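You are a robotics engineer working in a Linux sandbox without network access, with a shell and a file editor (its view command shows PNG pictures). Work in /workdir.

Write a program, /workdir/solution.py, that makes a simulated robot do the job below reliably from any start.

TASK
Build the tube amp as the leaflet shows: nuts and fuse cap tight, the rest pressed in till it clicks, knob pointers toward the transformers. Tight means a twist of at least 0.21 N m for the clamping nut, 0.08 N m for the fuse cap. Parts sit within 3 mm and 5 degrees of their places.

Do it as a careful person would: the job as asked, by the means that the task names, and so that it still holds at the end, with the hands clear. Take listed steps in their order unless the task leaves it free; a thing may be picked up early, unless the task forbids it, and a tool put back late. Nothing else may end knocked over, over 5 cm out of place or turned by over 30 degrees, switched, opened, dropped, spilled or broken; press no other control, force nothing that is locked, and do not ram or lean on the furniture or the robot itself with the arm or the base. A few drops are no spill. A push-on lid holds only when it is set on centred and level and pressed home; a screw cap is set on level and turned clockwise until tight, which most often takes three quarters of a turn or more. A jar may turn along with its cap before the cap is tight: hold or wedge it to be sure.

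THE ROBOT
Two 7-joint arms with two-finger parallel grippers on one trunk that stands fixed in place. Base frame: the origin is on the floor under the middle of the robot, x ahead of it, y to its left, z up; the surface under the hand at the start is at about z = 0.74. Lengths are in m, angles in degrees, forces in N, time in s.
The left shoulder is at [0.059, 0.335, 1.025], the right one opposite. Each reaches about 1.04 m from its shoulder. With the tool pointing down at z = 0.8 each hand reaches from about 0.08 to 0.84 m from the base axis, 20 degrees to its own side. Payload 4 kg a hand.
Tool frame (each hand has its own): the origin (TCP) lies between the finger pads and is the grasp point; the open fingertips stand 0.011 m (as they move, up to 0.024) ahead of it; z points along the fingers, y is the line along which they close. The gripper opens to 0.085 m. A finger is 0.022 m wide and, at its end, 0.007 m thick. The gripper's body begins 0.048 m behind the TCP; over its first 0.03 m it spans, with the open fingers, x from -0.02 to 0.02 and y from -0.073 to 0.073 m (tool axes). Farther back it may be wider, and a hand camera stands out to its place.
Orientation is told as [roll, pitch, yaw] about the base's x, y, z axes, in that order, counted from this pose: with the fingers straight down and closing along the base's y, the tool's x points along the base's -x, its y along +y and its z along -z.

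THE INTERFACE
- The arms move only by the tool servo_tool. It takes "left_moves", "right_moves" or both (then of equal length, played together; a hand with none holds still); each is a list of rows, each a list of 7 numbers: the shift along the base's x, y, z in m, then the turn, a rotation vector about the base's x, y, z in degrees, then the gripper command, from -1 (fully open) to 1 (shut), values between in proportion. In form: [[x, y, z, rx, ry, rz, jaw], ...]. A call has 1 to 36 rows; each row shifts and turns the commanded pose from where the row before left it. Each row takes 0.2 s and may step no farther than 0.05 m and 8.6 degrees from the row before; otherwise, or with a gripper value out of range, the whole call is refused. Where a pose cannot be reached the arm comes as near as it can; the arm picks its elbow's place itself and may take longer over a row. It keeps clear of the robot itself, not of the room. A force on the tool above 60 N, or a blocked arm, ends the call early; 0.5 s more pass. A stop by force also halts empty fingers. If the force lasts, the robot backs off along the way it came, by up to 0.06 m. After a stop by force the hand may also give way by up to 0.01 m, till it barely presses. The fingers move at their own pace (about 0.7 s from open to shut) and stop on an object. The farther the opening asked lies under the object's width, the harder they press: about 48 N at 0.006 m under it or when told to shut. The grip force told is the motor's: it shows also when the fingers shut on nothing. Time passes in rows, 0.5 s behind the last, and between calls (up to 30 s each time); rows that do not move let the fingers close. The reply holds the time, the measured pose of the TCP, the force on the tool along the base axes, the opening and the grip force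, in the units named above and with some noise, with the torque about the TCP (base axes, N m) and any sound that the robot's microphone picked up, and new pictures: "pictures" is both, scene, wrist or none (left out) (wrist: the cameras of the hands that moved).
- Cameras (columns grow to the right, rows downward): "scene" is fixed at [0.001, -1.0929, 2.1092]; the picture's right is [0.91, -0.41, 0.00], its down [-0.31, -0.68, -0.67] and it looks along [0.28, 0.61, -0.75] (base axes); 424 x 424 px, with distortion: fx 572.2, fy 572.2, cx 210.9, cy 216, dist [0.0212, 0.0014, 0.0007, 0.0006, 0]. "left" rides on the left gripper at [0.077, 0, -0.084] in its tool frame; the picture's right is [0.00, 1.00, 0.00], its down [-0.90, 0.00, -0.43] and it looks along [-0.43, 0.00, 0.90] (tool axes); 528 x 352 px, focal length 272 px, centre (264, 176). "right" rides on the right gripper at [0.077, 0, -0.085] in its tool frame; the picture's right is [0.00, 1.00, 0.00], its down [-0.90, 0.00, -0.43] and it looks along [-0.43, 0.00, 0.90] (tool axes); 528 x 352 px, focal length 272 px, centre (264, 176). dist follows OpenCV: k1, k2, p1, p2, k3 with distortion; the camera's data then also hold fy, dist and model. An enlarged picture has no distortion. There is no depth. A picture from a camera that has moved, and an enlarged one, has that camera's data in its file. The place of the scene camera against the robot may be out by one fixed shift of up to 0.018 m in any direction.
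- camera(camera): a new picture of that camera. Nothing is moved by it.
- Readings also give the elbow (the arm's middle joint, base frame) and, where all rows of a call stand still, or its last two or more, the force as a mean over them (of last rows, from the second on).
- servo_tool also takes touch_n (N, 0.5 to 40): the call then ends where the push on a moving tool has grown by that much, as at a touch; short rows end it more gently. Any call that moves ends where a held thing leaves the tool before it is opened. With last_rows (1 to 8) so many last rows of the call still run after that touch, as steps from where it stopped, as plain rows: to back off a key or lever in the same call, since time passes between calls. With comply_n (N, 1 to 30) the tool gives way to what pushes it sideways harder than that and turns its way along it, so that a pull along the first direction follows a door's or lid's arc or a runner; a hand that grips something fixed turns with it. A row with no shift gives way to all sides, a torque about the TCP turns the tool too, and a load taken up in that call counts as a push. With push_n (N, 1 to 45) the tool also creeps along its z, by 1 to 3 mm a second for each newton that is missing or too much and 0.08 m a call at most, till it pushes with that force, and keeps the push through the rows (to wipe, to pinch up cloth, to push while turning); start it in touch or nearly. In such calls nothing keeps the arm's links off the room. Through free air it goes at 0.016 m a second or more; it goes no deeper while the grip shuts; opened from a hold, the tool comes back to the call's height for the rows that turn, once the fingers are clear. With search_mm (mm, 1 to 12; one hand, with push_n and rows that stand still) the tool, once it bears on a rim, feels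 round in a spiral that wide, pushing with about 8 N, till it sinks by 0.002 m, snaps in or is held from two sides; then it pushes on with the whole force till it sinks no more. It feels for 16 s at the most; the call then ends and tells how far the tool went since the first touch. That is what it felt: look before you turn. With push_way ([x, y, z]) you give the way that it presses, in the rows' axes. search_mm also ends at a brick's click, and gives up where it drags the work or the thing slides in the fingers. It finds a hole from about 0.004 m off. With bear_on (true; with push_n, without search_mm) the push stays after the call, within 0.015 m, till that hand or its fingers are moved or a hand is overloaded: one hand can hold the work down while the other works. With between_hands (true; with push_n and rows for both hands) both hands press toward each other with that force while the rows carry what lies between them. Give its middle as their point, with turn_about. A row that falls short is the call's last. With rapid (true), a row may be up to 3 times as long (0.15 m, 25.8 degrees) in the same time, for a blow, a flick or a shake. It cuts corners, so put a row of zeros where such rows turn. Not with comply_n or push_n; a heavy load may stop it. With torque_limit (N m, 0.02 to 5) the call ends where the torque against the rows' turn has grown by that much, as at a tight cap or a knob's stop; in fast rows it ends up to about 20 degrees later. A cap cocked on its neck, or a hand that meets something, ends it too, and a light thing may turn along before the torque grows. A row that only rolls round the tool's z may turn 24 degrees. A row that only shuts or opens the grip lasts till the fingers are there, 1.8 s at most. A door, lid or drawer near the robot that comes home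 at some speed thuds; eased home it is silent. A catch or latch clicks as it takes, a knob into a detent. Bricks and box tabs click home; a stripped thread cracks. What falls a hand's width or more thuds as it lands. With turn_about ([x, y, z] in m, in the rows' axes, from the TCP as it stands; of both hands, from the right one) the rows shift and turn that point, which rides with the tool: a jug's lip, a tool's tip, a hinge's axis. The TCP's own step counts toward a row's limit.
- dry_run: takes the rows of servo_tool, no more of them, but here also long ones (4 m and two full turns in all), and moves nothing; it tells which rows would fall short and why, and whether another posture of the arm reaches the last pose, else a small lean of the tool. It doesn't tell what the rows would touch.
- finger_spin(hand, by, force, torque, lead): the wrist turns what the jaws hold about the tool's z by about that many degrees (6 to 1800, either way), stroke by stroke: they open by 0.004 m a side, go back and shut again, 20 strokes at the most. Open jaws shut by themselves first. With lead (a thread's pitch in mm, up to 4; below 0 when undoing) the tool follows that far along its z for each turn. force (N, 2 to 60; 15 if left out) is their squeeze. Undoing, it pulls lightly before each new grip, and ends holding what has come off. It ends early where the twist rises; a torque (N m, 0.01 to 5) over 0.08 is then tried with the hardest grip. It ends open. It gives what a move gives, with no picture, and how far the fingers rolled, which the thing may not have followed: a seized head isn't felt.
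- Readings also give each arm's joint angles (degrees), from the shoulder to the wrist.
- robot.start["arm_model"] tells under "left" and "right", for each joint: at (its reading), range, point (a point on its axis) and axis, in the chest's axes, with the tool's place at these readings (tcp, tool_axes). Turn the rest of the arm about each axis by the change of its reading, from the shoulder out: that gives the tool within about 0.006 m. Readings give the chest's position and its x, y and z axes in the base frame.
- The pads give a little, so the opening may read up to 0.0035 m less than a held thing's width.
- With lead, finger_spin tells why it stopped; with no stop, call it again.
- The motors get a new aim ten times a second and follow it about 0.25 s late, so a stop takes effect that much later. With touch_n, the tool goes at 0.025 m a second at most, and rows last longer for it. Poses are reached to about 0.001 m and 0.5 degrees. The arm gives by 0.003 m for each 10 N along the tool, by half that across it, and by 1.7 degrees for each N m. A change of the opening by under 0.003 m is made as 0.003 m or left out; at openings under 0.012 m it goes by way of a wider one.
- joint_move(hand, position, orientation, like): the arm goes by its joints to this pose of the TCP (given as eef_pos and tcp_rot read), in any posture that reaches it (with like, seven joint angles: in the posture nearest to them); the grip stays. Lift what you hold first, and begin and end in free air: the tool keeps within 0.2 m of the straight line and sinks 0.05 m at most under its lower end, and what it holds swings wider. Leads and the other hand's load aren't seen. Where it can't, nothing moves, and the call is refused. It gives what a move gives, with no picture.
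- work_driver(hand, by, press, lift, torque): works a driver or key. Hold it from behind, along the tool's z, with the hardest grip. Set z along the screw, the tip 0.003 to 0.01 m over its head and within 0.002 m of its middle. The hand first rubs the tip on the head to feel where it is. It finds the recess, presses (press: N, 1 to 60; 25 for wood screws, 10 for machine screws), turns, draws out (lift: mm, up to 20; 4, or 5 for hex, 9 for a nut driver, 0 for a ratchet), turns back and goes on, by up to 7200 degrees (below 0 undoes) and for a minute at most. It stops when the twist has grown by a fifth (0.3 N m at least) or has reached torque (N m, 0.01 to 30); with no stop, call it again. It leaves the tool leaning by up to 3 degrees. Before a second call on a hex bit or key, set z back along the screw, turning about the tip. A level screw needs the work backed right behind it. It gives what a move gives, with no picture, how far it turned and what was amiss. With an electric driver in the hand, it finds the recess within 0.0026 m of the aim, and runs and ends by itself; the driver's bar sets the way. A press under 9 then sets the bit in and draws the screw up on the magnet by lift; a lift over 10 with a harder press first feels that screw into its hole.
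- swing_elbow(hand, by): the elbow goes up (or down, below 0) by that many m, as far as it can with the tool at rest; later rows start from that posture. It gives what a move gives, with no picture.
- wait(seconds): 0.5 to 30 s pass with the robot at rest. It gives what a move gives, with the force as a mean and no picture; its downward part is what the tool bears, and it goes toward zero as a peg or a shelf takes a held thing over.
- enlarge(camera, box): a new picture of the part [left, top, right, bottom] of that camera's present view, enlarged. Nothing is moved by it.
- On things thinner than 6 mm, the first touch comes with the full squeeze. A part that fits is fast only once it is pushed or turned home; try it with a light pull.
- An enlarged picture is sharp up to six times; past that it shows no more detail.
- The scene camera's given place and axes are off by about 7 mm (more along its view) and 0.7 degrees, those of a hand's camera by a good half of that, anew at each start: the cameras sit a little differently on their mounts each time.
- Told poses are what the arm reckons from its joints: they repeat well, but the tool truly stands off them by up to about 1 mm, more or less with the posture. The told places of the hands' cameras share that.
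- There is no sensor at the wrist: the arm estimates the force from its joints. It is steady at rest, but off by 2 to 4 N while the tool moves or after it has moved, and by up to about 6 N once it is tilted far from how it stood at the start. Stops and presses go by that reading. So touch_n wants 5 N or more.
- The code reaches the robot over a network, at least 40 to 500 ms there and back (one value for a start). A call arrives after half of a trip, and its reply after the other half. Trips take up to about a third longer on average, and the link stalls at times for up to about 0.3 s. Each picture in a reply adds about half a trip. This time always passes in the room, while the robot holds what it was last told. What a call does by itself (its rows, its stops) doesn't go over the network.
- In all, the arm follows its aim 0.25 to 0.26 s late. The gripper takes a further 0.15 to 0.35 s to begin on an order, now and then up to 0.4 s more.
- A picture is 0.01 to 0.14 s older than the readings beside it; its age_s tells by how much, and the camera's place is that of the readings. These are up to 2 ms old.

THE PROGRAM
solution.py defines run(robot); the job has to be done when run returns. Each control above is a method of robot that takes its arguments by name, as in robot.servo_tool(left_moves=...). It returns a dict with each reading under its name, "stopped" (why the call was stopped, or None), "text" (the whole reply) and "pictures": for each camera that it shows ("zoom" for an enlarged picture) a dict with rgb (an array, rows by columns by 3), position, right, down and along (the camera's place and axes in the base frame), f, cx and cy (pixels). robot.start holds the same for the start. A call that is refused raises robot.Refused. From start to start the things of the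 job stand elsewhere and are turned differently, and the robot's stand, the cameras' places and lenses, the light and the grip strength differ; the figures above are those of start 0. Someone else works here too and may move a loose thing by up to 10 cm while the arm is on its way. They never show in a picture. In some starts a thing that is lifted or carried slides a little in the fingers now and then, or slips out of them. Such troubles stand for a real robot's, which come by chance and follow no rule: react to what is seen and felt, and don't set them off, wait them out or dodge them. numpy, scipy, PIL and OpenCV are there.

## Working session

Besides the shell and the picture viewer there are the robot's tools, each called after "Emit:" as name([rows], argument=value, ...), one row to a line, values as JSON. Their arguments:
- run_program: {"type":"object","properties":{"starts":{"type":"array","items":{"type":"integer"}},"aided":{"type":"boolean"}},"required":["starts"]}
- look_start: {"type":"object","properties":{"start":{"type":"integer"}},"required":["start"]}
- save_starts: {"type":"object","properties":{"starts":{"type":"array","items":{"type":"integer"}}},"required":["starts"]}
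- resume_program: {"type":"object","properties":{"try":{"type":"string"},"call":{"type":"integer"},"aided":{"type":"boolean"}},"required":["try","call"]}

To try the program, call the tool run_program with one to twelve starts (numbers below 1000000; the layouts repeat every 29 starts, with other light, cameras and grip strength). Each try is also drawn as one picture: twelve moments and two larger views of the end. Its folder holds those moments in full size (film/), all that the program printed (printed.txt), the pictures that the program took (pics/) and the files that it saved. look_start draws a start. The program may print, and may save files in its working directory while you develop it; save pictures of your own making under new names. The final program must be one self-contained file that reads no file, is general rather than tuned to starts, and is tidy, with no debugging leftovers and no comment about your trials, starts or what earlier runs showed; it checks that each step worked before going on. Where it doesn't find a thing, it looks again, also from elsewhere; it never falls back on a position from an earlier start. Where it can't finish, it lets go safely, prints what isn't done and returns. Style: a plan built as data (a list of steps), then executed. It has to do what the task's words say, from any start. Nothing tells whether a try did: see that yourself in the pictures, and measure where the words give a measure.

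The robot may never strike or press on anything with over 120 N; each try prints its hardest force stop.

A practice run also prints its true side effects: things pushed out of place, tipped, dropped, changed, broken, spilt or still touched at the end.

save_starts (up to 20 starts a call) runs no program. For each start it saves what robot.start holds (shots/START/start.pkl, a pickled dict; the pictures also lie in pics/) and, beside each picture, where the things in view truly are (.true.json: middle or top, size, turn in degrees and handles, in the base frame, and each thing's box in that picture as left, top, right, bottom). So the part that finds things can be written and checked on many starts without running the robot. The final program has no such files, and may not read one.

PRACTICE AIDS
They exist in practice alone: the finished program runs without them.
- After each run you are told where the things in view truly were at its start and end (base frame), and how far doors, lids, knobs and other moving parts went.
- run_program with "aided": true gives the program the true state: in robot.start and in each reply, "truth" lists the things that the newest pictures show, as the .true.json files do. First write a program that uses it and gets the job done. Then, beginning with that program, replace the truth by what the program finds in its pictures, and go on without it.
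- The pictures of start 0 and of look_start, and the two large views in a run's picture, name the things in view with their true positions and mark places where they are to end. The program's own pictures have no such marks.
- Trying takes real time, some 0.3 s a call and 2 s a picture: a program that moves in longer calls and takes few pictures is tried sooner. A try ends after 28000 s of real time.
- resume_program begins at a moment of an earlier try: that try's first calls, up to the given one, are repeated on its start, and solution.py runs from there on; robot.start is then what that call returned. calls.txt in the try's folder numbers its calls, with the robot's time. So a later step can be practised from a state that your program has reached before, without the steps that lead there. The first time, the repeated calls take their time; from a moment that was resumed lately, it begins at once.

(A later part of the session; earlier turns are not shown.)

View /tmp/s1.png

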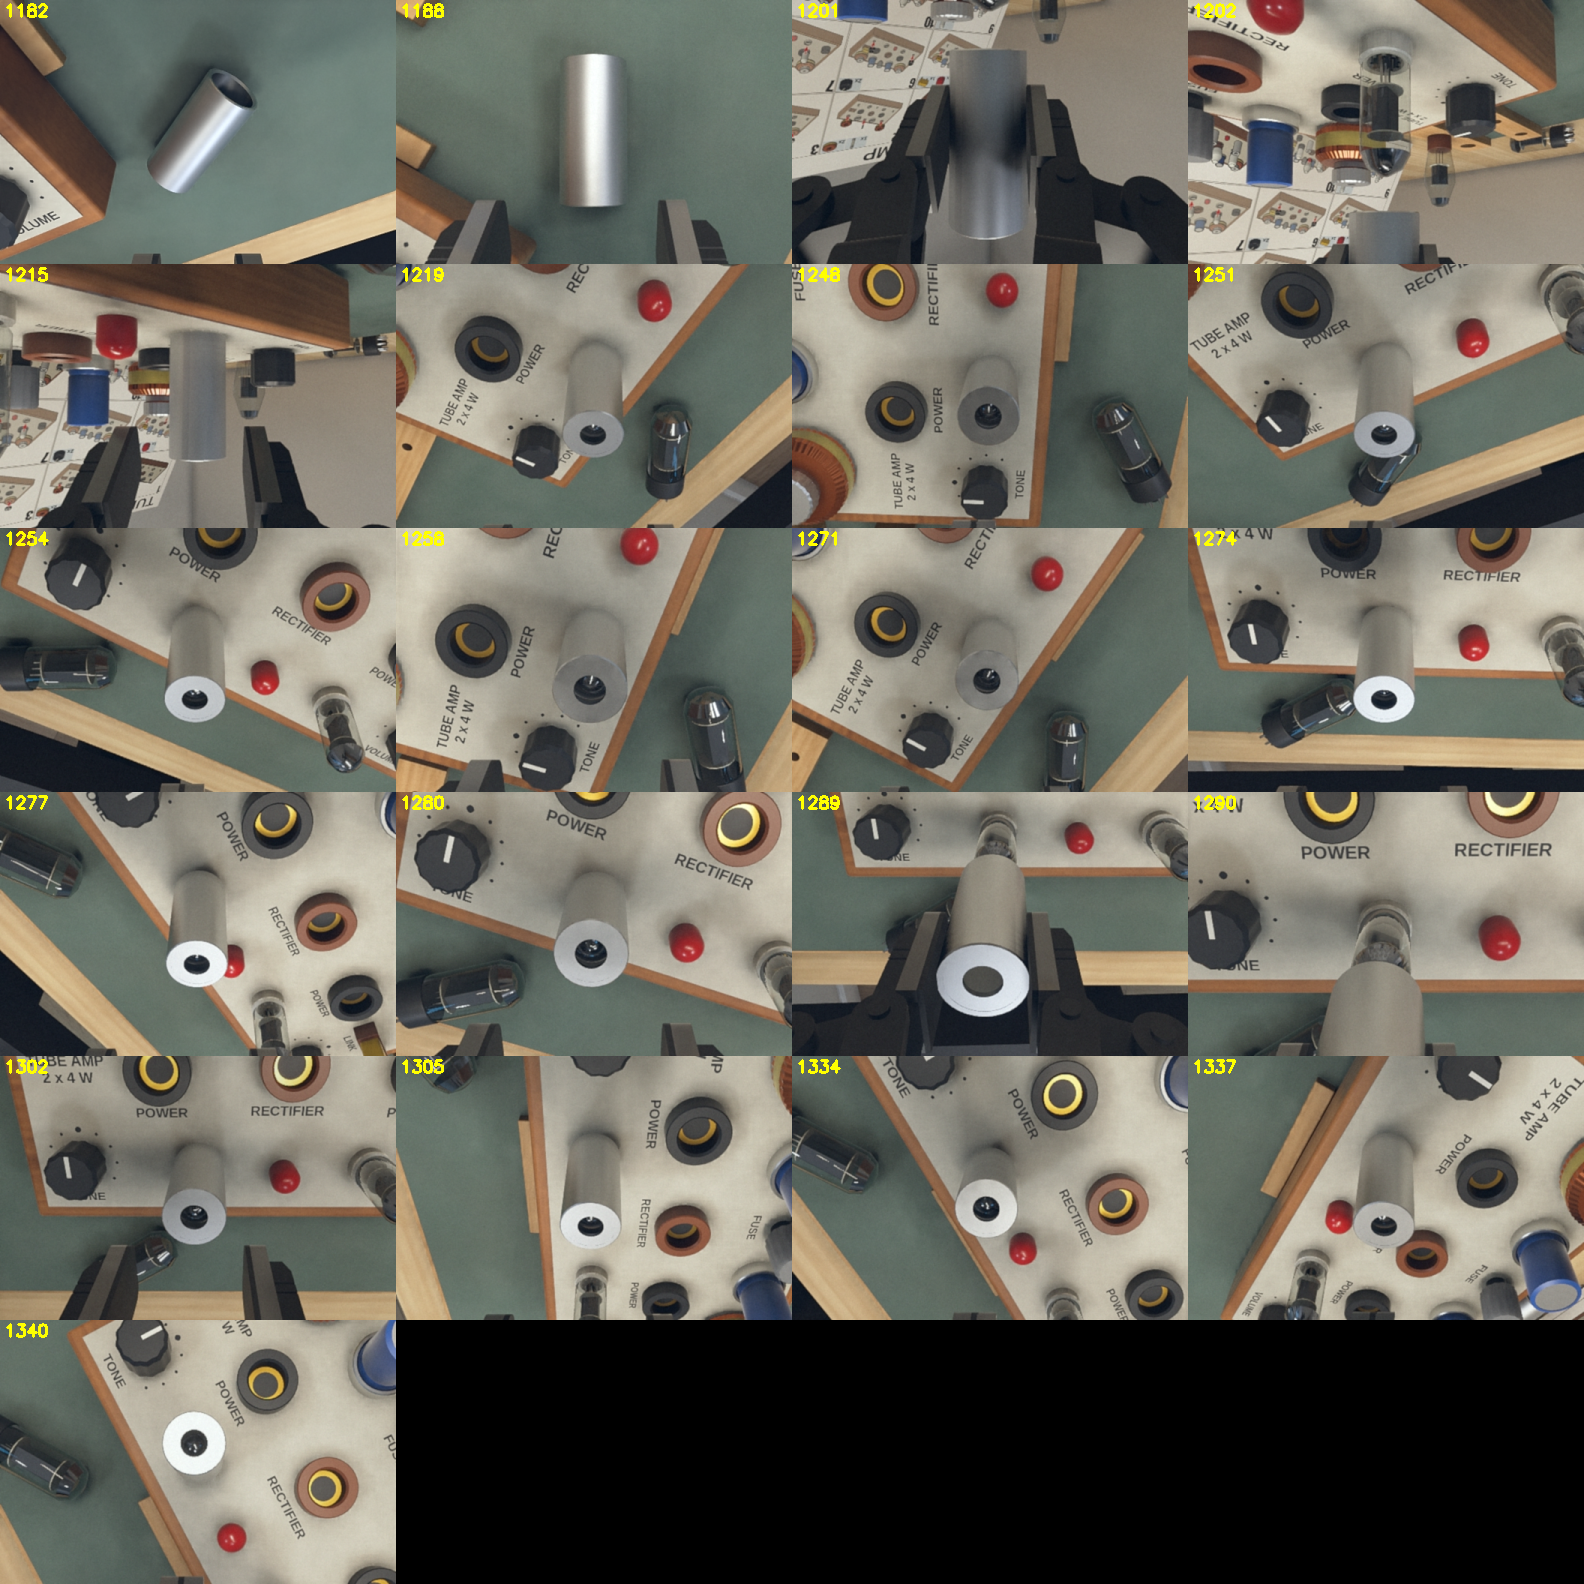

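View /tmp/sheet.png

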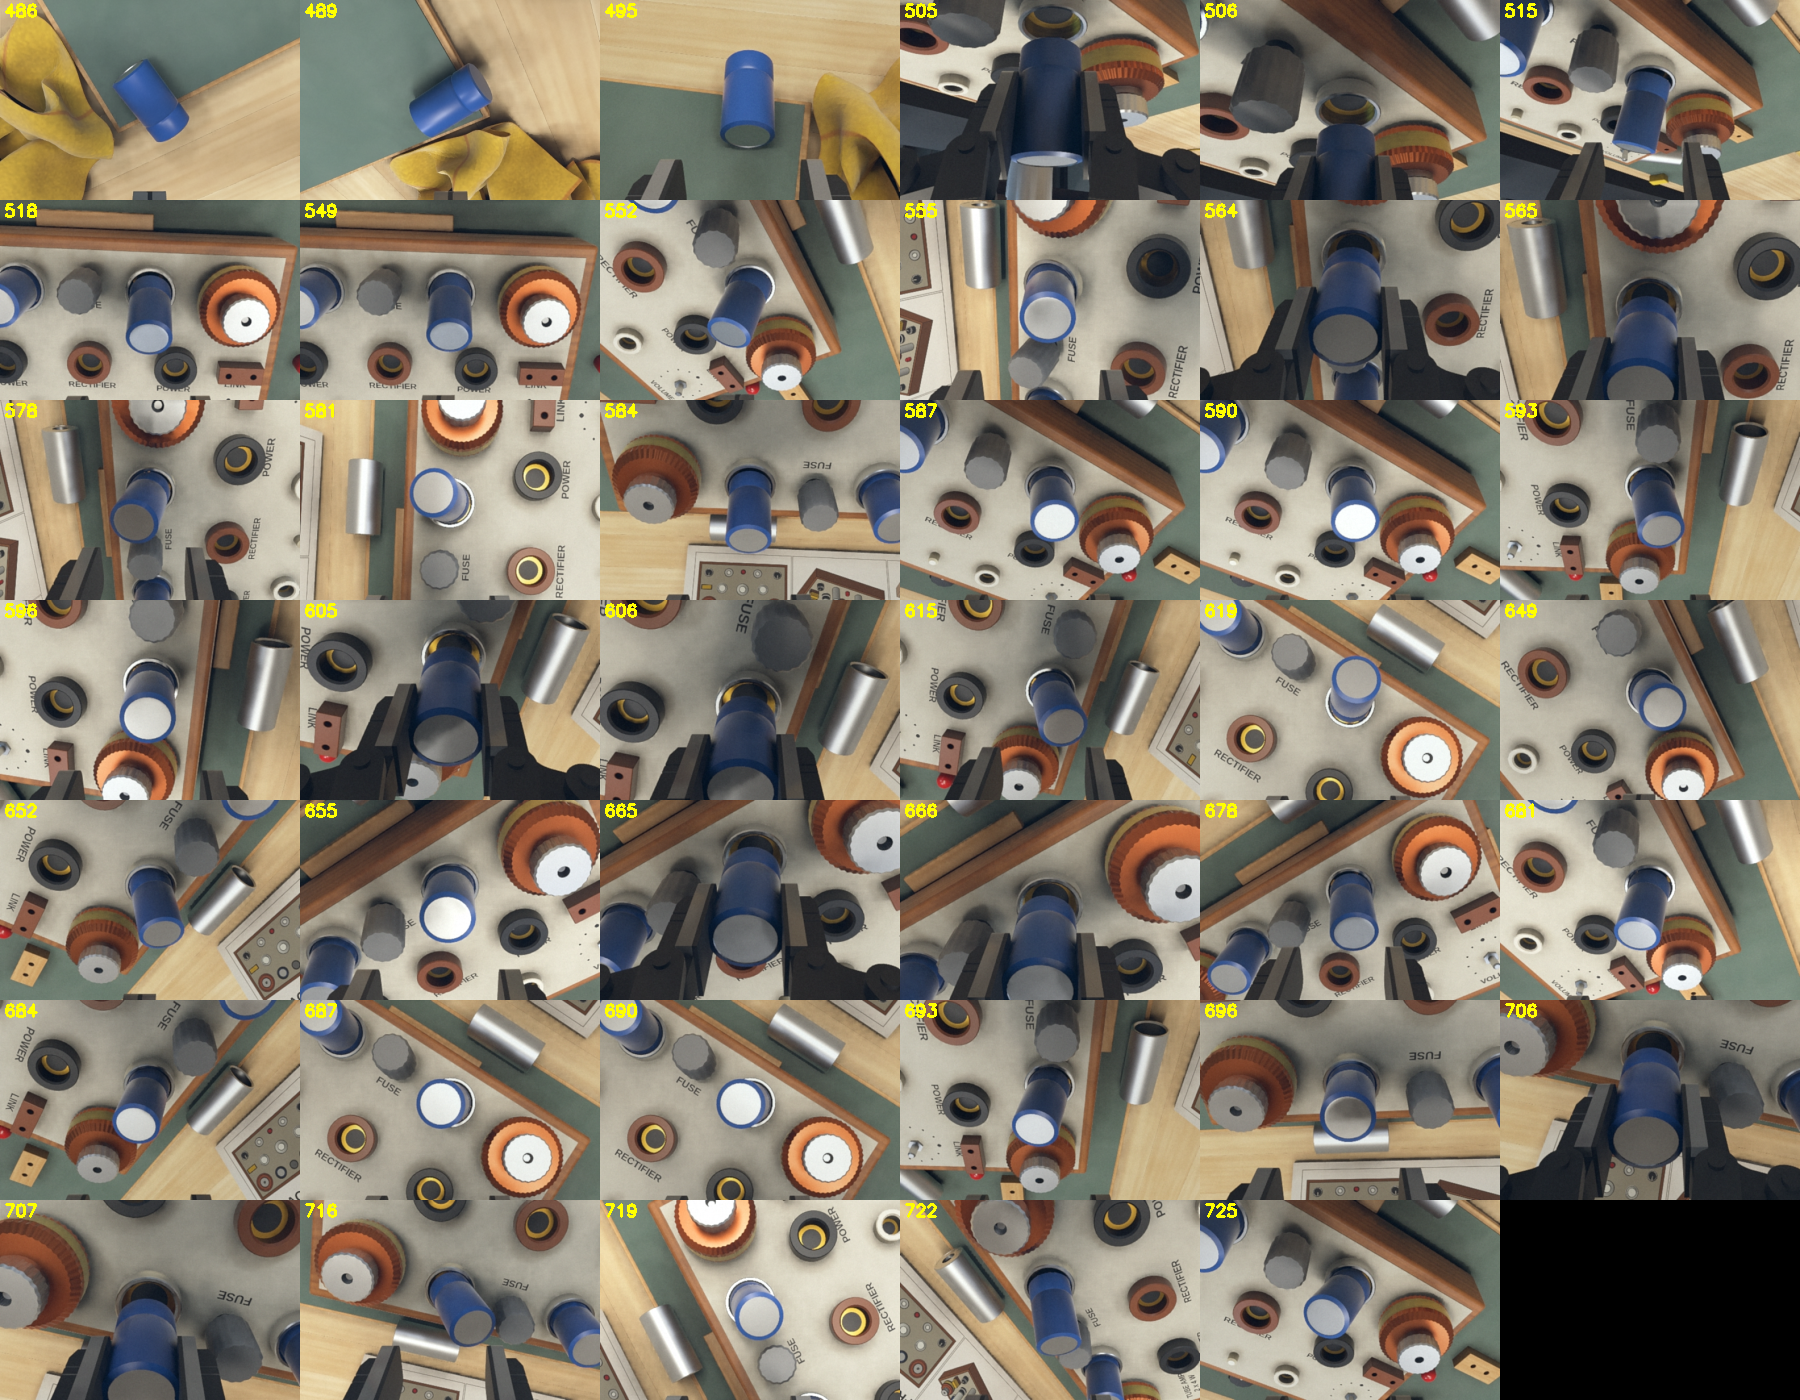

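```bash
cd /workdir && grep -n "pop" runs/0*/log.txt | cut -c1-260 | head -20; echo; awk '$1>=1120 && $1<=1260 {printf "%s:%s:%s ", $1,$2,substr($4,1,5)}' runs/022_start1011/calls.txt; echo; for n in 1163 1178 1188 1201 1202 1215 1219; do cat runs/022_start1011/pics/${n}_zoom.json; echo; done
```

```text
runs/015_start4/log.txt:961:#890 t1892 servo r n6 [-0.4 -0.7 -6. ] j1.00  -> [398.9 107.3 883.6] w0.0 F [-3. -3. 26.]  ['heard: pop', 'stops so far: 1, the hardest at 60 N']
runs/015_start4/log.txt:1021:#939 t1981 servo r n6 [-0.6 -0.6 -6. ] j1.00  -> [394.4  12.8 883.5] w0.0 F [-3. -4. 30.]  ['heard: pop', 'stops so far: 1, the hardest at 60 N']
runs/015_start5/log.txt:1264:#1142 t2488 servo l n3 [ 0.  0. 20.] j1.00  -> [534.2  18.9 891.3] w37.7 F [-0. -2.  1.]  ['heard: pop']
runs/021_start31/log.txt:882:#1054 t2227 servo r n3 [ 0.  0. 50.] j1.00  -> [ 507.7 -166.7  911.9] w13.1 F [2. 0. 1.]  ['heard: pop']
runs/021_start40/log.txt:543:#607 t1485 servo r n3 [ 0.  0. 50.] j1.00  -> [ 525.2 -193.7  914.8] w31.7 F [ 0. -0. -0.]  ['heard: pop']

1120:2301.8:joint 1121:2304.9:joint 1122:2306.2:servo 1123:2306.3:enlar 1124:2307.9:servo 1125:2310.8:servo 1126:2312.2:servo 1127:2313.4:wait 1128:2315.3:servo 1129:2316.5:servo 1130:2319.6:joint 1131:2321.4:joint 1132:2323.1:joint 1133:2325.1:joint 1134:2326.4:joint 1135:2328.1:servo 1136:2328.3:enlar 1137:2329.0:enlar 1138:2331.1:servo 1139:2335.0:servo 1140:2336.4:servo 1141:2337.5:servo 1142:2339.0:servo 1143:2340.4:servo 1144:2341.9:servo 1145:2343.8:servo 1146:2345.0:servo 1147:2346.2:wait 1148:2348.3:servo 1149:2349.4:wait 1150:2349.6:enlar 1151:2351.5:joint 1152:2353.7:joint 1153:2354.8:wait 1154:2355.0:enlar 1155:2357.8:joint 1156:2359.3:servo 1157:2360.8:servo 1158:2362.7:servo 1159:2364.1:servo 1160:2365.6:servo 1161:2367.1:servo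 1162:2368.5:servo 1163:2370.8:servo 1164:2372.2:servo 1165:2374.1:servo 1166:2375.6:servo 1167:2377.0:servo 1168:2378.5:servo 1169:2379.9:servo 1170:2381.2:servo 1171:2383.7:servo 1172:2385.1:servo 1173:2387.0:servo 1174:2388.5:servo 1175:2390.0:servo 1176:2391.4:servo 1177:2392.9:servo 1178:2394.2:servo 1179:2396.7:servo 1180:2397.7:servo 1181:2399.2:joint 1182:2400.4:wait 1183:2400.6:enlar 1184:2404.4:joint 1185:2405.6:wait 1186:2405.8:enlar 1187:2409.0:joint 1188:2410.2:wait 1189:2410.3:enlar 1190:2416.0:joint 1191:2417.5:servo 1192:2417.6:enlar 1193:2419.4:servo 1194:2422.3:servo 1195:2423.7:servo 1196:2424.9:wait 1197:2426.2:servo 1198:2427.4:wait 1199:2428.8:servo 1200:2430.1:servo 1201:2431.3:wait 1202:2433.3:servo 1203:2434.8:joint 1204:2435.9:wait 1205:2436.1:enlar 1206:2439.5:joint 1207:2440.7:wait 1208:2440.8:enlar 1209:2443.7:joint 1210:2444.9:wait 1211:2445.1:enlar 1212:2447.4:joint 1213:2448.8:servo 1214:2448.9:enlar 1215:2450.8:servo 1216:2453.6:servo 1217:2455.1:servo 1218:2456.2:wait 1219:2458.1:servo 1220:2459.4:servo 1221:2461.2:joint 1222:2462.9:servo 1223:2463.1:enlar 1224:2463.9:enlar 1225:2466.1:servo 1226:2470.2:servo 1227:2471.7:servo 1228:2473.2:servo 1229:2474.6:servo 1230:2475.9:servo 1231:2477.8:servo 1232:2479.0:servo 1233:2480.2:wait 1234:2482.2:servo 1235:2483.4:wait 1236:2483.6:enlar 1237:2487.7:joint 1238:2488.9:wait 1239:2489.1:enlar 1240:2491.3:joint 1241:2492.8:servo 1242:2494.2:servo 1243:2496.2:servo 1244:2497.7:servo 1245:2499.1:servo 1246:2500.6:servo 1247:2502.0:servo 1248:2504.3:servo 1249:2505.8:servo 1250:2507.6:servo 1251:2509.1:servo 1252:2510.6:servo 1253:2512.1:servo 1254:2513.5:servo 1255:2514.8:servo 1256:2517.2:servo 1257:2518.7:servo 1258:2520.8:servo 1259:2522.2:servo 1260:2523.7:servo 
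{"position": [0.2989, -0.0603, 0.8233], "right": [-0.4665, 0.8845, 0.0028], "down": [0.0698, 0.0336, 0.997], "along": [0.8818, 0.4653, -0.0774], "f": 425.3, "cx": 287.4, "cy": 211.1, "age_s": 0.039}
{"position": [0.3799, -0.0132, 0.9516], "right": [1.0, -0.0016, 0.002], "down": [-0.0025, -0.7251, 0.6887], "along": [0.0003, -0.6887, -0.7251], "f": 591.6, "cx": 271.6, "cy": 270.5, "age_s": 0.025}
{"position": [0.3715, -0.1304, 0.9614], "right": [-0.8886, -0.4588, 0.0011], "down": [-0.4575, 0.8861, -0.0751], "along": [0.0335, -0.0673, -0.9972], "f": 630.5, "cx": 284.8, "cy": 182.9, "age_s": 0.029}
{"position": [0.327, 0.0096, 0.8786], "right": [-0.6743, 0.7384, 0.0009], "down": [0.0612, 0.0546, 0.9966], "along": [0.7359, 0.6721, -0.082], "f": 460.8, "cx": 289.4, "cy": 54.2, "age_s": 0.034}
{"position": [0.327, 0.0097, 0.8786], "right": [-0.6743, 0.7384, 0.001], "down": [0.0613, 0.0545, 0.9966], "along": [0.7359, 0.6721, -0.082], "f": 420.4, "cx": 287.2, "cy": 271.7, "age_s": 0.048}
{"position": [0.2884, -0.026, 0.8372], "right": [-0.6761, 0.7367, -0.003], "down": [0.057, 0.0562, 0.9968], "along": [0.7346, 0.6738, -0.08], "f": 484.0, "cx": 282.7, "cy": 152.9, "age_s": 0.044}
{"position": [0.4867, -0.0187, 1.0183], "right": [-0.8671, -0.4982, -0.0013], "down": [-0.3619, 0.6279, 0.689], "along": [-0.3425, 0.5979, -0.7247], "f": 610.4, "cx": 280.8, "cy": 266.8, "age_s": 0.036}
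```

```bash
cd /workdir && grep -B16 -A12 "  top can" runs/021_*/log.txt | cut -c1-170 | sed 's/runs\/021_start//; s/\/log.txt//' | head -95
```

```text
46-  home [552.1  19.4 836.7]
46-#518 t1491 servo r n6 [  0.1   0.1 -15.8] j1.00 {'touch_n': 7} -> [552.1  19.7 845.1] w28.0 F [ 2. -0.  0.]  ['stopped in row 4 (right hand): the
46-#519 t1493 servo r n5 [-1.2 -1.9 -8.2] j1.00  -> [552.3  18.6 843.4] w28.0 F [ 3. -0. 11.]  
46-#520 t1494 servo r n3 [ 0.   0.  -1.7] j1.00  -> [552.3  18.6 843.3] w28.0 F [ 2. -2. 13.]  
46-#521 t1496 servo r n4 [1.2 1.9 8.1] j1.00  -> [552.4  18.8 843.5] w28.0 F [2. 0. 0.]  
46-#522 t1498 servo r n5 [-1.4 -2.1 -8.7] j1.00  -> [552.5  18.4 843.2] w28.0 F [ 2. -0. 11.]  
46-#523 t1500 servo r n5 [-1.3 -2.  -8.9] j1.00  -> [552.4  18.3 839.6] w28.0 F [ 5. -0. 23.]  
46-#524 t1502 servo r n5 [-0.9 -1.4 -9.7] j1.00  -> [552.5  18.4 839.2] w28.0 F [ 5.  1. 37.]  
46-#525 t1505 servo r n8 [ 3.6  5.4 23.2] j1.00  -> [552.4  18.6 839.1] w28.0 F [ 4. -4.  2.]  
46-#526 t1506 servo r n1 [0. 0. 0.] j0.14  -> [551.7  19.5 838.9] w36.4 F [ 1. -1.  1.]  
46-#527 t1508 wait r  {'seconds': 0.5} -> [551.8  19.3 839. ] w36.4 F [ 1. -1.  1.]  
46-#528 t1510 servo r n6 [  2.3 -52.   29.9] j0.14  -> [554.3 -32.8 869.1] w36.4 F [ 1. -0. -1.]  
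46-#529 t1512 wait r  {'seconds': 0.5} -> [554.2 -32.9 869. ] w36.4 F [ 1. -1. -1.]  
46-#531 t1516 joint r   -> [568.2   7.9 956.3] w36.4 F [ 1. -2.  0.] q [ 20  47 -11  55 -10  79 -86]  
46-#532 t1518 wait r  {'seconds': 0.5} -> [568.2   7.9 956.3] w36.4 F [ 1. -2.  0.]  
46-  seen pic151 [-0.3 -0.1  1.7] tilt 1.0 spin -0.0 sup 0.68
46:  top can capacitor [551.4  36.6 873. ]
46-#534 t1522 joint r   -> [551.4  36.9 903.2] w36.4 F [0. 0. 0.] q [  26   51  -25   58   20   75 -108]  
46-#535 t1524 servo r n1 [0. 0. 0.] j1.00  -> [551.5  36.8 903.5] w0.0 F [ 0.  0. -0.]  
46-#536 t1526 servo r n4 [  0.   0. -18.] j1.00  -> [551.4  36.  885.6] w0.0 F [ 2.  0. -2.]  
46-#537 t1528 servo r n6 [ -0.    0.6 -15. ] j1.00 {'touch_n': 7} -> [550.9  37.  874.1] w0.0 F [ 0. -0.  0.]  ['stopped in row 5 (right hand): the 
46-#538 t1530 servo r n5 [-2.1 -1.7 -9.3] j1.00  -> [550.9  36.9 874. ] w0.0 F [ 1. -1. 12.]  
46-#539 t1532 servo r n5 [-2.  -1.6 -9.3] j1.00  -> [550.4  37.  872. ] w0.0 F [ 4.  1. 22.]  ['heard: snap']
46-#540 t1534 servo r n6 [ 4.1  3.3 16.4] j1.00  -> [550.7  37.7 871.7] w0.0 F [-0. -3.  1.]  
46-#541 t1536 servo r n2 [ 0.5 -0.4 31. ] j1.00  -> [550.9  37.  903. ] w0.0 F [ 0. -1. -1.]  
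46-#542 t1537 wait r  {'seconds': 0.5} -> [551.2  37.  903. ] w0.0 F [ 0. -1. -2.]  
46-#544 t1540 joint r   -> [494.3  69.3 943.5] w0.0 F [ 1. -1.  0.] q [  48   42  -14   71   37   71 -102]  
46-#545 t1542 wait r  {'seconds': 0.5} -> [494.2  69.4 943.5] w0.0 F [ 1. -1.  0.]  
46-  seen pic153 [0.2 0.2 0.2] tilt 0.0 spin 0.0 sup 0.70
```

```bash
cd /workdir && sed -n 925,1030p runs/015_start4/log.txt | sed "s/'stops so far: 1, the hardest at 60 N'//" | cut -c1-190
```

```text
#863 t1845 wait r  {'seconds': 0.5} -> [ 301.6 -169.7  776.3] w26.8 F [ 2. -2.  2.]  []
#864 t1846 servo r n3 [ 0.  0. 20.] j1.00  -> [ 301.  -169.9  796.3] w26.8 F [2. 0. 0.]  []
#865 t1847 servo r n3 [ 0.  0. 50.] j1.00  -> [ 301.6 -169.7  847. ] w26.8 F [2. 0. 1.]  []
#866 t1850 joint r   -> [414.4 -67.3 901.6] w26.8 F [-1. -1. -2.] q [ 28  29 -22 100  24  56 123]  []
#867 t1852 joint r   -> [396.2  86.1 991.7] w26.8 F [ 0. -2. -1.] q [ 43  21 -24 101  41  44 115]  []
#868 t1854 joint r   -> [388.   98.3 912.2] w26.8 F [-1. -0.  1.] q [ 46  28 -22 109  58  32  97]  []
#869 t1855 servo r n5 [ 0.  0. -4.] j1.00  -> [388.2  98.6 908.8] w26.8 F [-1. -2. -0.]  []
  load 0.51 0.66 [-1.  -0.  -0.6] [ 0.1  2.3 -0.1] [0.36 0.27] 0.47
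  chassis 0.61 [0.71 0.46 0.03]
#872 t1858 servo r n7 [ -0.3   0.1 -13.3] j1.00  -> [387.6  98.5 895.4] w26.8 F [-1. -2.  1.]  []
#873 t1863 servo r n24 [  0.1   0.4 -60. ] j1.00 {'touch_n': 8} -> [387.6  99.3 839.4] w26.8 F [-1. -2.  0.]  [, 'stopped in row 23 (right hand): the force on the tool changed by as much as 
  touch [-0.1  0.4  1.3] [ 0.5 -0.6 -0.8] False
#874 t1864 servo r n3 [0. 0. 0.] j1.00  -> [387.6  99.3 839.6] w26.8 F [ 0. -2.  1.]  []
  press [0. 0. 0.] 5.5 [ 0.   0.  -0.2] [ 0.1 -0.1 -0. ] False
#875 t1866 servo r n6 [ 0.  0. -6.] j1.00  -> [387.6  99.5 839.3] w26.8 F [-2. -5. 11.]  []
  press [-2.7 -3.2 10.4] 5.2 [ 0.  -0.2 -5.9] [ 0.3 -0.4 -0. ] False
#876 t1868 servo r n6 [-0.5 -0.6 -6. ] j1.00  -> [387.4  99.4 839.1] w26.8 F [-3. -7. 21.]  []
  press [-3.4 -5.2 20.2] 5.0 [ -0.3  -0.7 -11.7] [ 0.4 -0.8 -0.1] False
#877 t1869 servo r n4 [-0.7 -1.  -2.7] j1.00  -> [387.3  99.3 839. ] w26.8 F [-2. -6. 25.]  []
  press [-2.7 -4.3 24.4] 4.9 [ -0.9  -1.7 -14.3] [ 0.8 -1.1 -0.1] False
#878 t1871 servo r n5 [ 0.9  1.7 14.3] j1.00  -> [387.6  99.6 839.5] w26.8 F [-2. -2.  3.]  []
#879 t1872 servo r n1 [0. 0. 0.] j0.16  -> [387.4  99.5 839. ] w35.6 F [-1. -2. -0.]  []
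#880 t1873 wait r  {'seconds': 0.5} -> [387.5  99.6 839.1] w35.6 F [-1. -2. -0.]  []
#881 t1875 servo r n7 [-28.5 -14.7  50.7] j0.16  -> [358.6  84.9 889. ] w35.6 F [ 0. -2. -0.]  []
#882 t1876 servo r n1 [0. 0. 0.] j1.00  -> [358.4  84.8 889. ] w0.0 F [ 0. -2. -0.]  []
#883 t1878 joint r   -> [392.5  81.6 977.2] w0.0 F [-1. -1. -0.] q [ 45  22 -25 104  50  45 100]  []
#884 t1881 joint r   -> [398.1 104.5 924.3] w0.0 F [ 0. -1.  0.] q [ 43  40 -17  74  12  68 119]  []
#885 t1883 servo r n5 [  0.   0. -25.] j1.00  -> [397.8 104.3 898.8] w0.0 F [-0. -2.  2.]  []
#886 t1885 servo r n9 [  0.1  -0.2 -18. ] j1.00 {'touch_n': 7} -> [398.5 104.6 884.5] w0.0 F [-1. -2.  6.]  []
  top [0.6 0.5 0.4] [-1.4 -1.5  5.8]
#887 t1886 servo r n3 [0.4 0.6 3.4] j1.00  -> [398.5 104.6 884.7] w0.0 F [-1. -1.  2.]  []
  press [0. 0. 0.] 4.6 [ 0.   0.  -0.2] [-0.2  0.   0. ] False
#888 t1888 servo r n6 [ 0.  0. -6.] j1.00  -> [398.9 105.5 884.4] w0.0 F [-2. -3. 11.]  []
  press [-1.3 -1.7  9. ] 4.3 [-0.4 -0.9 -5.9] [ 0.  -0.1  0. ] False
#889 t1890 servo r n6 [-0.3 -0.3 -6. ] j1.00  -> [398.8 105.5 884.1] w0.0 F [-3. -4. 20.]  []
  press [-1.8 -3.4 17.8] 4.0 [ -0.6  -1.2 -11.6] [ 0.1 -0.2  0. ] False
#890 t1892 servo r n6 [-0.4 -0.7 -6. ] j1.00  -> [398.9 107.3 883.6] w0.0 F [-3. -3. 26.]  ['heard: pop', ]
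  press [-2.  -1.9 23.8] 3.5 [ -1.   -3.7 -17.1] [ 0.5 -0.4  0.1] False
#891 t1894 servo r n6 [-0.4 -0.4 -6. ] j1.00  -> [398.2 104.8 882.9] w0.0 F [-6. -9. 36.]  ['heard: snap, snap', ]
  press [-4.9 -7.8 34.1] 2.8 [ -0.7  -1.6 -22.4] [ 0.3 -0.4  0.1] False
#892 t1896 servo r n6 [-1.  -1.6 -6. ] j1.00  -> [398.1 104.7 882.8] w0.0 F [-6. -9. 44.]  []
  press [-5.2 -8.2 41.8] 2.7 [ -1.6  -3.1 -28.3] [ 0.5 -0.6  0.1] False
#893 t1897 servo r n5 [-1.  -1.6 -3.4] j1.00  -> [398.  104.6 882.8] w0.0 F [-5. -8. 49.]  []
  press [-3.8 -7.  47.2] 2.7 [ -2.5  -4.6 -31.7] [ 0.9 -0.8  0.1] False
#894 t1900 servo r n9 [ 2.5  4.6 31.7] j1.00  -> [398.2 104.6 883.2] w0.0 F [ 0. -1.  2.]  []
#895 t1901 servo r n3 [-0.1 -0.5 41.3] j1.00  -> [398.1 104.9 923.6] w0.0 F [ 0. -2. -1.]  []
#896 t1902 joint r   -> [407.1 104.  976.2] w0.0 F [-0. -1. -2.] q [ 42  38 -18  67  11  77 121]  []
#897 t1903 wait r  {'seconds': 0.5} -> [407.2 103.9 975.4] w0.0 F [-0. -1. -2.]  []
#899 t1908 joint r   -> [381.5 132.7 971.2] w0.0 F [ 0. -2. -1.] q [63 46 -1 54 15 90 55]  []
#900 t1909 wait r  {'seconds': 0.5} -> [381.3 132.9 971.7] w0.0 F [ 0. -2. -1.]  []
  seen [-0.1 -0.  -0.2] 0.0 0.0 0.52 False
=== step 15 tube shield call 901 t 1909 cpu 31 pic183
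#902 t1912 joint r   -> [ 447.  -123.6  897.9] w0.0 F [ 0.  1. -1.] q [33 38 -1 84  9 74 23]  []
#903 t1913 wait r  {'seconds': 0.5} -> [ 447.  -123.6  897.9] w0.0 F [ 0.  1. -1.]  []
#905 t1916 joint r   -> [ 463.8 -152.5  897.1] w0.0 F [-1. -0.  0.] q [ 20  38   0  83  -6  76 -17]  []
#906 t1917 wait r  {'seconds': 0.5} -> [ 463.7 -152.3  897.3] w0.0 F [-1. -0.  0.]  []
  inspect pic184 tube shield [ -34.4 -206.   -34.8] tilt 90 az -92 sup 0.54 sure 3.9 n2
  move right lean 45 cost 7.4 seat open 40 goal [-56. -47.  29.] up 1
#908 t1921 joint r   -> [ 400.7 -216.5  835.8] w0.0 F [-1. -1.  2.] q [-18  38   1 127 -64  51 -19]  []
#909 t1923 servo r n1 [0. 0. 0.] j0.07  -> [ 400.8 -216.4  835.9] w40.0 F [-1. -0.  2.]  []
#911 t1925 servo r n5 [  3.5  38.9 -38.7] j0.07  -> [ 404.  -177.8  797.3] w40.0 F [ 0. -1.  2.]  []
#912 t1927 servo r n5 [  1.4  17.6 -17.7] j0.07 {'touch_n': 10} -> [ 405.8 -160.   779.3] w40.0 F [-1. -2.  2.]  []
#913 t1929 servo r n1 [0. 0. 0.] j1.00  -> [ 405.8 -160.   779.4] w26.8 F [-1. -2.  2.]  []
#914 t1930 wait r  {'seconds': 0.5} -> [ 405.8 -160.1  779.4] w26.8 F [-1. -2.  2.]  []
#915 t1931 servo r n3 [ 0.  0. 20.] j1.00  -> [ 405.3 -160.1  799.2] w26.8 F [ 0. -2.  0.]  []
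#916 t1932 servo r n3 [ 0.  0. 50.] j1.00  -> [ 406.1 -159.7  849.4] w26.8 F [-0. -1. -0.]  []
#917 t1942 joint r   -> [401.  -27.9 986.2] w26.8 F [-0. -1.  1.] q [ -6  24 -26 110 -46  52  86]  []
#918 t1944 joint r   -> [395.7  -3.8 917.9] w26.8 F [-0. -1.  3.] q [  2  32 -20 113 -53  45 125]  []
#919 t1946 servo r n5 [  0.   0. -10.] j1.00  -> [395.7  -3.8 909.2] w26.8 F [-0. -1.  4.]  []
  load 0.39 0.56 [-2.4 -0.   0.8] [-0. -1. -0.] [0.41 0.5 ] 0.23
  chassis 0.72 [0.77 0.29 0.01]
#922 t1948 servo r n6 [ 0.5  1.3 -9.8] j1.00  -> [396.3  -2.5 899.3] w26.8 F [-0. -2.  4.]  []
#923 t1954 servo r n24 [ -0.3   0.2 -60. ] j1.00 {'touch_n': 8} -> [396.2  -2.  840.8] w26.8 F [-1. -2.  9.]  []
  touch [ 0.2  0.3 -1. ] [-1.1 -0.1  5.6] False
#924 t1955 servo r n3 [0.4 0.2 2. ] j1.00  -> [396.2  -1.9 840.9] w26.8 F [-1. -2.  5.]  []
  press [0. 0. 0.] 3.1 [ 0.  -0.1 -0.1] [-0.1  0.1  0. ] False
#925 t1957 servo r n6 [ 0.  0. -6.] j1.00  -> [396.1  -1.9 840.7] w26.8 F [-2. -4. 16.]  []
  press [-0.9 -2.  10.6] 2.9 [ 0.1 -0.1 -5.9] [ 0.1 -0.   0.1] False
#926 t1958 servo r n6 [-0.2 -0.4 -6. ] j1.00  -> [396.1  -2.  840.3] w26.8 F [-2. -6. 29.]  []
  press [-1.6 -4.3 24.3] 2.5 [ -0.1  -0.4 -11.5] [ 0.7 -0.1  0.2] False
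#927 t1960 servo r n5 [ 0.1  0.4 11.5] j1.00  -> [396.1  -1.8 840.9] w26.8 F [-0. -2.  5.]  []
#928 t1961 servo r n1 [0. 0. 0.] j0.16  -> [396.1  -2.2 839.6] w35.6 F [-0. -1.  2.]  []
#929 t1962 wait r  {'seconds': 0.5} -> [396.1  -2.1 839.7] w35.6 F [-0. -1.  2.]  []
#930 t1964 servo r n6 [  9.1 -42.2  41.7] j0.16  -> [405.  -45.  880.8] w35.6 F [ 0. -0.  2.]  []
#931 t1966 servo r n1 [0. 0. 0.] j1.00  -> [404.8 -44.8 880.5] w0.0 F [ 0. -0.  2.]  []
#932 t1967 joint r   -> [383.8 -29.5 962. ] w0.0 F [ 2. -1.  1.] q [ -1  28 -22 106 -39  57 122]  []
#933 t1970 joint r   -> [393.5  10.3 924.3] w0.0 F [-1. -2. -0.] q [ 32  31 -20  91  11  60 125]  []
#934 t1972 servo r n5 [  0.   0. -25.] j1.00  -> [393.4   9.9 898.7] w0.0 F [ 1. -1.  0.]  []
#935 t1974 servo r n9 [ -0.1   0.2 -18. ] j1.00 {'touch_n': 7} -> [393.8  10.5 884.2] w0.0 F [-0. -3.  6.]  []
  top [0.5 0.4 0.2] [-0.5 -2.7  5.5]
#936 t1976 servo r n3 [0.6 0.2 3.2] j1.00  -> [393.9  10.5 884.4] w0.0 F [ 0. -2.  0.]  []
  press [0. 0. 0.] 4.4 [-0.1  0.  -0.2] [ 0.2 -0.  -0.1] False
#937 t1978 servo r n6 [ 0.  0. -6.] j1.00  -> [394.2  10.7 884.2] w0.0 F [-2. -3. 11.]  []
  press [-2.2 -1.4 10.5] 4.2 [-0.4 -0.2 -6. ] [ 0.4 -0.1 -0.1] False
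#938 t1979 servo r n6 [-0.4 -0.3 -6. ] j1.00  -> [393.9  11.1 883.8] w0.0 F [-3. -5. 21.]  []
  press [-3.1 -3.1 21. ] 3.8 [ -0.5  -0.9 -11.6] [ 0.5 -0.2 -0.1] False
#939 t1981 servo r n6 [-0.6 -0.6 -6. ] j1.00  -> [394.4  12.8 883.5] w0.0 F [-3. -4. 30.]  ['heard: pop', ]
  press [-3.6 -2.6 30.1] 3.5 [ -1.7  -3.2 -17.3] [ 0.5 -0.3 -0.1] False
#940 t1983 servo r n6 [-0.7 -0.5 -6. ] j1.00  -> [393.3  10.7 883. ] w0.0 F [-7. -6. 42.]  ['heard: snap, snap', ]
  press [-6.9 -4.1 41.5] 3.0 [ -1.3  -1.6 -22.8] [ 0.5 -0.5 -0.1] False
#941 t1985 servo r n5 [-1.4 -0.8 -3.6] j1.00  -> [393.3  10.7 883. ] w0.0 F [-6. -6. 47.]  []
  press [-6.4 -4.6 46.6] 3.0 [ -2.7  -2.4 -26.4] [ 0.6 -0.7 -0.1] False
#942 t1987 servo r n8 [ 2.7  2.4 26.4] j1.00  -> [393.2   9.9 883.4] w0.0 F [-1.  0.  1.]  []
#943 t1988 servo r n3 [ 0.  -0.6 41. ] j1.00  -> [393.2  10.1 924.1] w0.0 F [ 0. -1. -0.]  []
#944 t1989 joint r   -> [402.1  10.1 975.7] w0.0 F [-1. -1. -1.] q [ 33  28 -18  84   9  69 127]  []
#945 t1990 wait r  {'seconds': 0.5} -> [402.1  10.2 974.9] w0.0 F [-1. -1. -0.]  []
```

```bash
cd /workdir && grep -B16 -A9 "  top tube sh" runs/02[01]_*/log.txt | grep -v "wait\|joint" | cut -c1-150 | sed 's/runs\/02._start//; s/\/log.txt//' | head -90
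```

```text
58-#745 t1822 servo l n5 [ 0. -0. -4.] j1.00  -> [545.7  13.8 909.4] w26.9 F [-2.  0. -1.]  
58-  load pic178 True [0.29, 0.63, 0.62, 0.59] 40 [-3.3 -0.   2.1] [-0.  -0.9 -0. ]
58-  chassis 0.73 [-0.84  0.03 -0.01]
58-#748 t1826 servo l n6 [-1.3 -0.4 -8.1] j1.00  -> [544.4  13.6 901.2] w26.9 F [-2.  0. -1.]  
58-  home [544.3  13.7 843.1]
58-#749 t1830 servo l n18 [ -0.1   0.1 -61. ] j1.00 {'touch_n': 7} -> [544.4  13.4 841.3] w26.9 F [-0.  1. -0.]  
58-#750 t1832 servo l n4 [-1.2  1.8 -7.4] j1.00  -> [544.5  13.7 841.1] w26.9 F [ 1. -1. 11.]  
58-#751 t1833 servo l n4 [ 1.2 -1.8  8.3] j1.00  -> [544.7  13.5 841.3] w26.9 F [-0. -0. -1.]  
58-#752 t1835 servo l n1 [0. 0. 0.] j0.17  -> [544.7  13.6 841.2] w35.7 F [-1.  0. -2.]  
58-#754 t1838 servo l n6 [27.2 33.4 41.8] j0.17  -> [571.3  47.1 883.2] w35.7 F [-1. -0. -2.]  
58-  seen pic181 [-0.   0.2  1.1] tilt 0.0 spin 0.0 sup 0.59
58:  top tube shield [535.8   3.2 884.1]
58-#762 t1848 servo l n1 [0. 0. 0.] j1.00  -> [536.    3.5 914.2] w0.0 F [-1.  1. -1.]  
58-#763 t1850 servo l n4 [  0.   0. -18.] j1.00  -> [536.    3.2 896.6] w0.0 F [-1.  0.  0.]  
58-#764 t1852 servo l n6 [ -0.2   0.  -15. ] j1.00 {'touch_n': 7} -> [535.8   2.4 885.1] w0.0 F [1. 1. 2.]  ['stopped in row 6 (
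58-#765 t1853 servo l n5 [-2.1  1.5 -8.7] j1.00  -> [535.6   2.3 884.8] w0.0 F [ 0.  1. 14.]  
58-#766 t1855 servo l n5 [-2.   1.5 -8.7] j1.00  -> [535.2   2.4 884.4] w0.0 F [ 1.  1. 24.]  
58-#767 t1857 servo l n5 [-2.   1.5 -8.7] j1.00  -> [535.5   3.1 883.5] w0.0 F [ 1.  3. 36.]  ['heard: snap']
58-#768 t1859 servo l n8 [ 6.1 -4.5 24.6] j1.00  -> [535.6   3.  883.8] w0.0 F [0. 2. 4.]  
58-#769 t1860 servo l n2 [ 0.   0.8 30.6] j1.00  -> [536.3   3.1 914.1] w0.0 F [-1.  1. -0.]  
--
40-  chassis 0.59 [-0.69  0.75  0.01]
40-#941 t2117 servo r n7 [ -0.4   1.  -11.6] j1.00  -> [ 484.2 -135.8  889. ] w27.6 F [-2.  0.  1.]  
40-  home [ 484.  -135.3  830.9]
40-#942 t2121 servo r n18 [ -0.2   0.5 -61. ] j1.00 {'touch_n': 7} -> [ 484.2 -135.1  832.8] w27.3 F [0. 0. 2.]  ['stopped in ro
40-#943 t2123 servo r n4 [-0.6 -1.4 -6.9] j1.00  -> [ 484.2 -135.2  832.4] w27.3 F [-0. -0. 15.]  
40-#944 t2124 servo r n4 [-0.6 -1.3 -6.9] j1.00  -> [ 484.1 -135.5  830.3] w27.3 F [ 1. -0. 24.]  
40-#945 t2126 servo r n4 [-0.4 -1.  -6.9] j1.00  -> [ 483.7 -136.2  827.1] w26.8 F [ 3.  0. 30.]  
40-#946 t2127 servo r n5 [ 1.6  3.8 15. ] j1.00  -> [ 483.6 -135.4  827.8] w26.8 F [ 1. -0.  4.]  
40-#947 t2129 servo r n1 [0. 0. 0.] j0.15  -> [ 483.5 -135.7  826.6] w35.6 F [2. 0. 1.]  
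40-#949 t2132 servo r n7 [ 20.8 -47.7  29.8] j0.15  -> [ 505.4 -183.4  857. ] w35.6 F [-2.  2.  0.]  
40-  seen pic233 [-0.1  0.4  1.2] tilt 0.0 spin -0.0 sup 0.50
40:  top tube shield [ 476.  -117.1  883.5]
40-#957 t2142 servo r n1 [0. 0. 0.] j1.00  -> [ 475.9 -117.5  913.5] w0.0 F [-1. -2. -0.]  
40-#958 t2143 servo r n4 [  0.   0. -18.] j1.00  -> [ 476.4 -117.2  896.1] w0.0 F [-1. -2.  1.]  
40-#959 t2145 servo r n6 [ -0.4   0.1 -15. ] j1.00 {'touch_n': 7} -> [ 476.6 -116.6  884.3] w0.0 F [-2. -2.  2.]  ['stopped in r
40-#960 t2147 servo r n4 [-2.1 -1.1 -7. ] j1.00  -> [ 476.7 -116.7  884. ] w0.0 F [-2. -2. 13.]  
40-#961 t2148 servo r n4 [-2.  -1.1 -7. ] j1.00  -> [ 476.6 -116.5  883.8] w0.0 F [-1. -1. 25.]  
40-#962 t2150 servo r n4 [-2.  -1.1 -7. ] j1.00  -> [ 476.2 -116.6  882.8] w0.0 F [-0. -1. 35.]  ['heard: snap']
40-#963 t2152 servo r n7 [ 6.   3.4 19.6] j1.00  -> [ 476.4 -116.5  883.3] w0.0 F [-2. -2.  1.]  
40-#964 t2153 servo r n2 [-0.6 -0.5 30.7] j1.00  -> [ 475.9 -117.2  914. ] w0.0 F [-1. -2. -2.]  
--
42-  load pic220 True [0.2, 0.37, 0.37, 0.42] 40 [ 0.  0. -0.] [0. 0. 0.]
42-  chassis 0.54 [ 0.03 -0.27  0.01]
42-#904 t2214 servo r n7 [ -0.   -0.6 -12.5] j1.00  -> [ 504.1 -180.3  887. ] w27.7 F [1. 1. 1.]  
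42-  home [ 504.1 -180.5  829.3]
42-#905 t2218 servo r n18 [  0.   -0.2 -61. ] j1.00 {'touch_n': 7} -> [ 504.1 -180.1  831.2] w27.7 F [ 1. -2.  2.]  ['stopped in
42-#906 t2220 servo r n4 [-0.8 -1.3 -7. ] j1.00  -> [ 504.3 -180.3  830.8] w27.7 F [ 1. -2. 15.]  
42-#907 t2222 servo r n4 [-0.7 -1.2 -7. ] j1.00  -> [ 503.8 -180.3  829.1] w27.7 F [ 1. -2. 24.]  
42-#908 t2223 servo r n4 [-0.6 -1.  -7. ] j1.00  -> [ 503.8 -180.6  823.7] w27.7 F [ 2.  1. 29.]  
42-#909 t2225 servo r n5 [ 2.1  3.5 13.6] j1.00  -> [ 504.1 -180.1  824.1] w27.7 F [ 1. -2.  2.]  
42-#910 t2227 servo r n1 [0. 0. 0.] j0.15  -> [ 504.2 -179.3  823.7] w36.0 F [ 2. -0.  4.]  
42-#912 t2230 servo r n7 [ 22.3 -46.9  30.1] j0.15  -> [ 526.1 -227.   854.4] w36.4 F [ 0.  1. -2.]  
42-  seen pic223 [-0.1 -1.   0.5] tilt 0.0 spin -0.0 sup 0.42
42:  top tube shield [ 494.6 -160.6  884. ]
42-#919 t2241 servo r n1 [0. 0. 0.] j1.00  -> [ 494.6 -160.8  914. ] w0.0 F [ 3. -1. -1.]  
42-#920 t2243 servo r n4 [  0.   0. -18.] j1.00  -> [ 494.7 -160.8  895.3] w0.0 F [ 1. -0. -2.]  
42-#921 t2245 servo r n6 [ -0.1   0.2 -15. ] j1.00 {'touch_n': 7} -> [ 494.5 -160.4  884.6] w0.0 F [ 2. -1.  2.]  ['stopped in r
42-#922 t2246 servo r n4 [-2.2 -0.9 -7. ] j1.00  -> [ 494.5 -160.6  884.2] w0.0 F [ 2. -1. 13.]  
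42-#923 t2248 servo r n4 [-2.  -0.9 -7. ] j1.00  -> [ 494.4 -160.5  884. ] w0.0 F [ 2. -1. 23.]  
42-#924 t2250 servo r n4 [-2.1 -0.9 -7. ] j1.00  -> [ 494.5 -160.8  883. ] w0.0 F [ 3.  0. 33.]  ['heard: snap']
42-#925 t2252 servo r n7 [ 6.3  2.7 19.4] j1.00  -> [ 494.7 -160.7  883.3] w0.0 F [ 3. -1.  2.]  
42-#926 t2253 servo r n2 [ 0.1 -0.2 31. ] j1.00  -> [ 494.8 -160.9  913.3] w0.0 F [ 2. -0. -2.]  
--
44-  chassis 0.63 [0. 0. 0.]
44-#832 t1847 servo r n7 [ -0.1   0.3 -12. ] j1.00  -> [484.2  15.3 899.5] w27.3 F [-1.  1.  2.]  
44-  home [483.9  15.4 841. ]
44-#833 t1851 servo r n18 [ -0.3   0.1 -61. ] j1.00 {'touch_n': 7} -> [484.3  15.7 841.5] w27.3 F [-1. -1.  7.]  
44-#834 t1852 servo r n4 [-0.8 -1.8 -4.5] j1.00  -> [484.3  15.3 841.3] w27.3 F [ 0.  1. 13.]  
44-#835 t1854 servo r n5 [-0.8 -1.8 -8. ] j1.00  -> [483.9  14.8 839.5] w26.9 F [ 1.  1. 23.]  
44-#836 t1856 servo r n5 [-0.6 -1.4 -8. ] j1.00  -> [483.8  13.9 836.1] w26.9 F [ 1.  2. 33.]  
44-#837 t1858 servo r n6 [ 2.2  5.1 18.7] j1.00  -> [483.7  14.8 836.5] w26.9 F [ 1. -2.  4.]  
44-#838 t1860 servo r n1 [0. 0. 0.] j0.16  -> [483.2  15.2 835.8] w35.5 F [-0.  2.  0.]  
44-#840 t1863 servo r n7 [ 23.2 -46.5  30. ] j0.16  -> [506.3 -30.7 866.6] w35.5 F [-2.  2.  0.]  
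44-  seen pic210 [-0.2 -0.5  1.2] tilt 0.0 spin -0.0 sup 0.58
44:  top tube shield [474.8  33.5 883.5]
44-#848 t1874 servo r n1 [0. 0. 0.] j1.00  -> [474.6  33.8 913.5] w0.0 F [ 0. -1.  3.]  
44-#849 t1875 servo r n4 [  0.   0. -18.] j1.00  -> [474.6  34.1 895.6] w0.0 F [ 0. -1.  2.]  
44-#850 t1877 servo r n6 [  0.2  -0.6 -15. ] j1.00 {'touch_n': 7} -> [474.6  33.5 884.1] w0.0 F [0. 0. 4.]  ['stopped in row 6 (
44-#851 t1878 servo r n5 [-1.9 -1.7 -8.3] j1.00  -> [474.6  33.1 883.7] w0.0 F [-0.  0. 15.]  
44-#852 t1880 servo r n5 [-1.8 -1.7 -8.3] j1.00  -> [474.5  33.2 883.6] w0.0 F [ 0.  0. 25.]  
44-#853 t1882 servo r n5 [-1.8 -1.7 -8.3] j1.00  -> [474.5  33.  882.4] w0.0 F [ 2.  1. 37.]  ['heard: snap']
44-#854 t1884 servo r n8 [ 5.5  5.1 23.2] j1.00  -> [474.6  32.9 882.8] w0.0 F [-0.  1.  4.]  
44-#855 t1885 servo r n2 [ 0.2 -0.  31.1] j1.00  -> [475.5  33.  913. ] w0.0 F [0. 2. 1.]  
--
48-  load pic203 True [0.33, 0.29, 0.28, 0.43] 40 [-0.  0.  0.] [-0.  0. -0.]
48-  chassis 0.48 [-0.14 -0.    0.1 ]
48-#788 t1689 servo r n7 [ -0.3  -0.1 -12.6] j1.00  -> [471.1  64.3 886.7] w27.6 F [1. 2. 0.]  
48-  home [471.1  64.1 828.8]
48-#789 t1693 servo r n18 [ -0.   -0.2 -61. ] j1.00 {'touch_n': 7} -> [471.2  64.1 829.9] w27.6 F [-1.  1.  2.]  ['stopped in ro
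```

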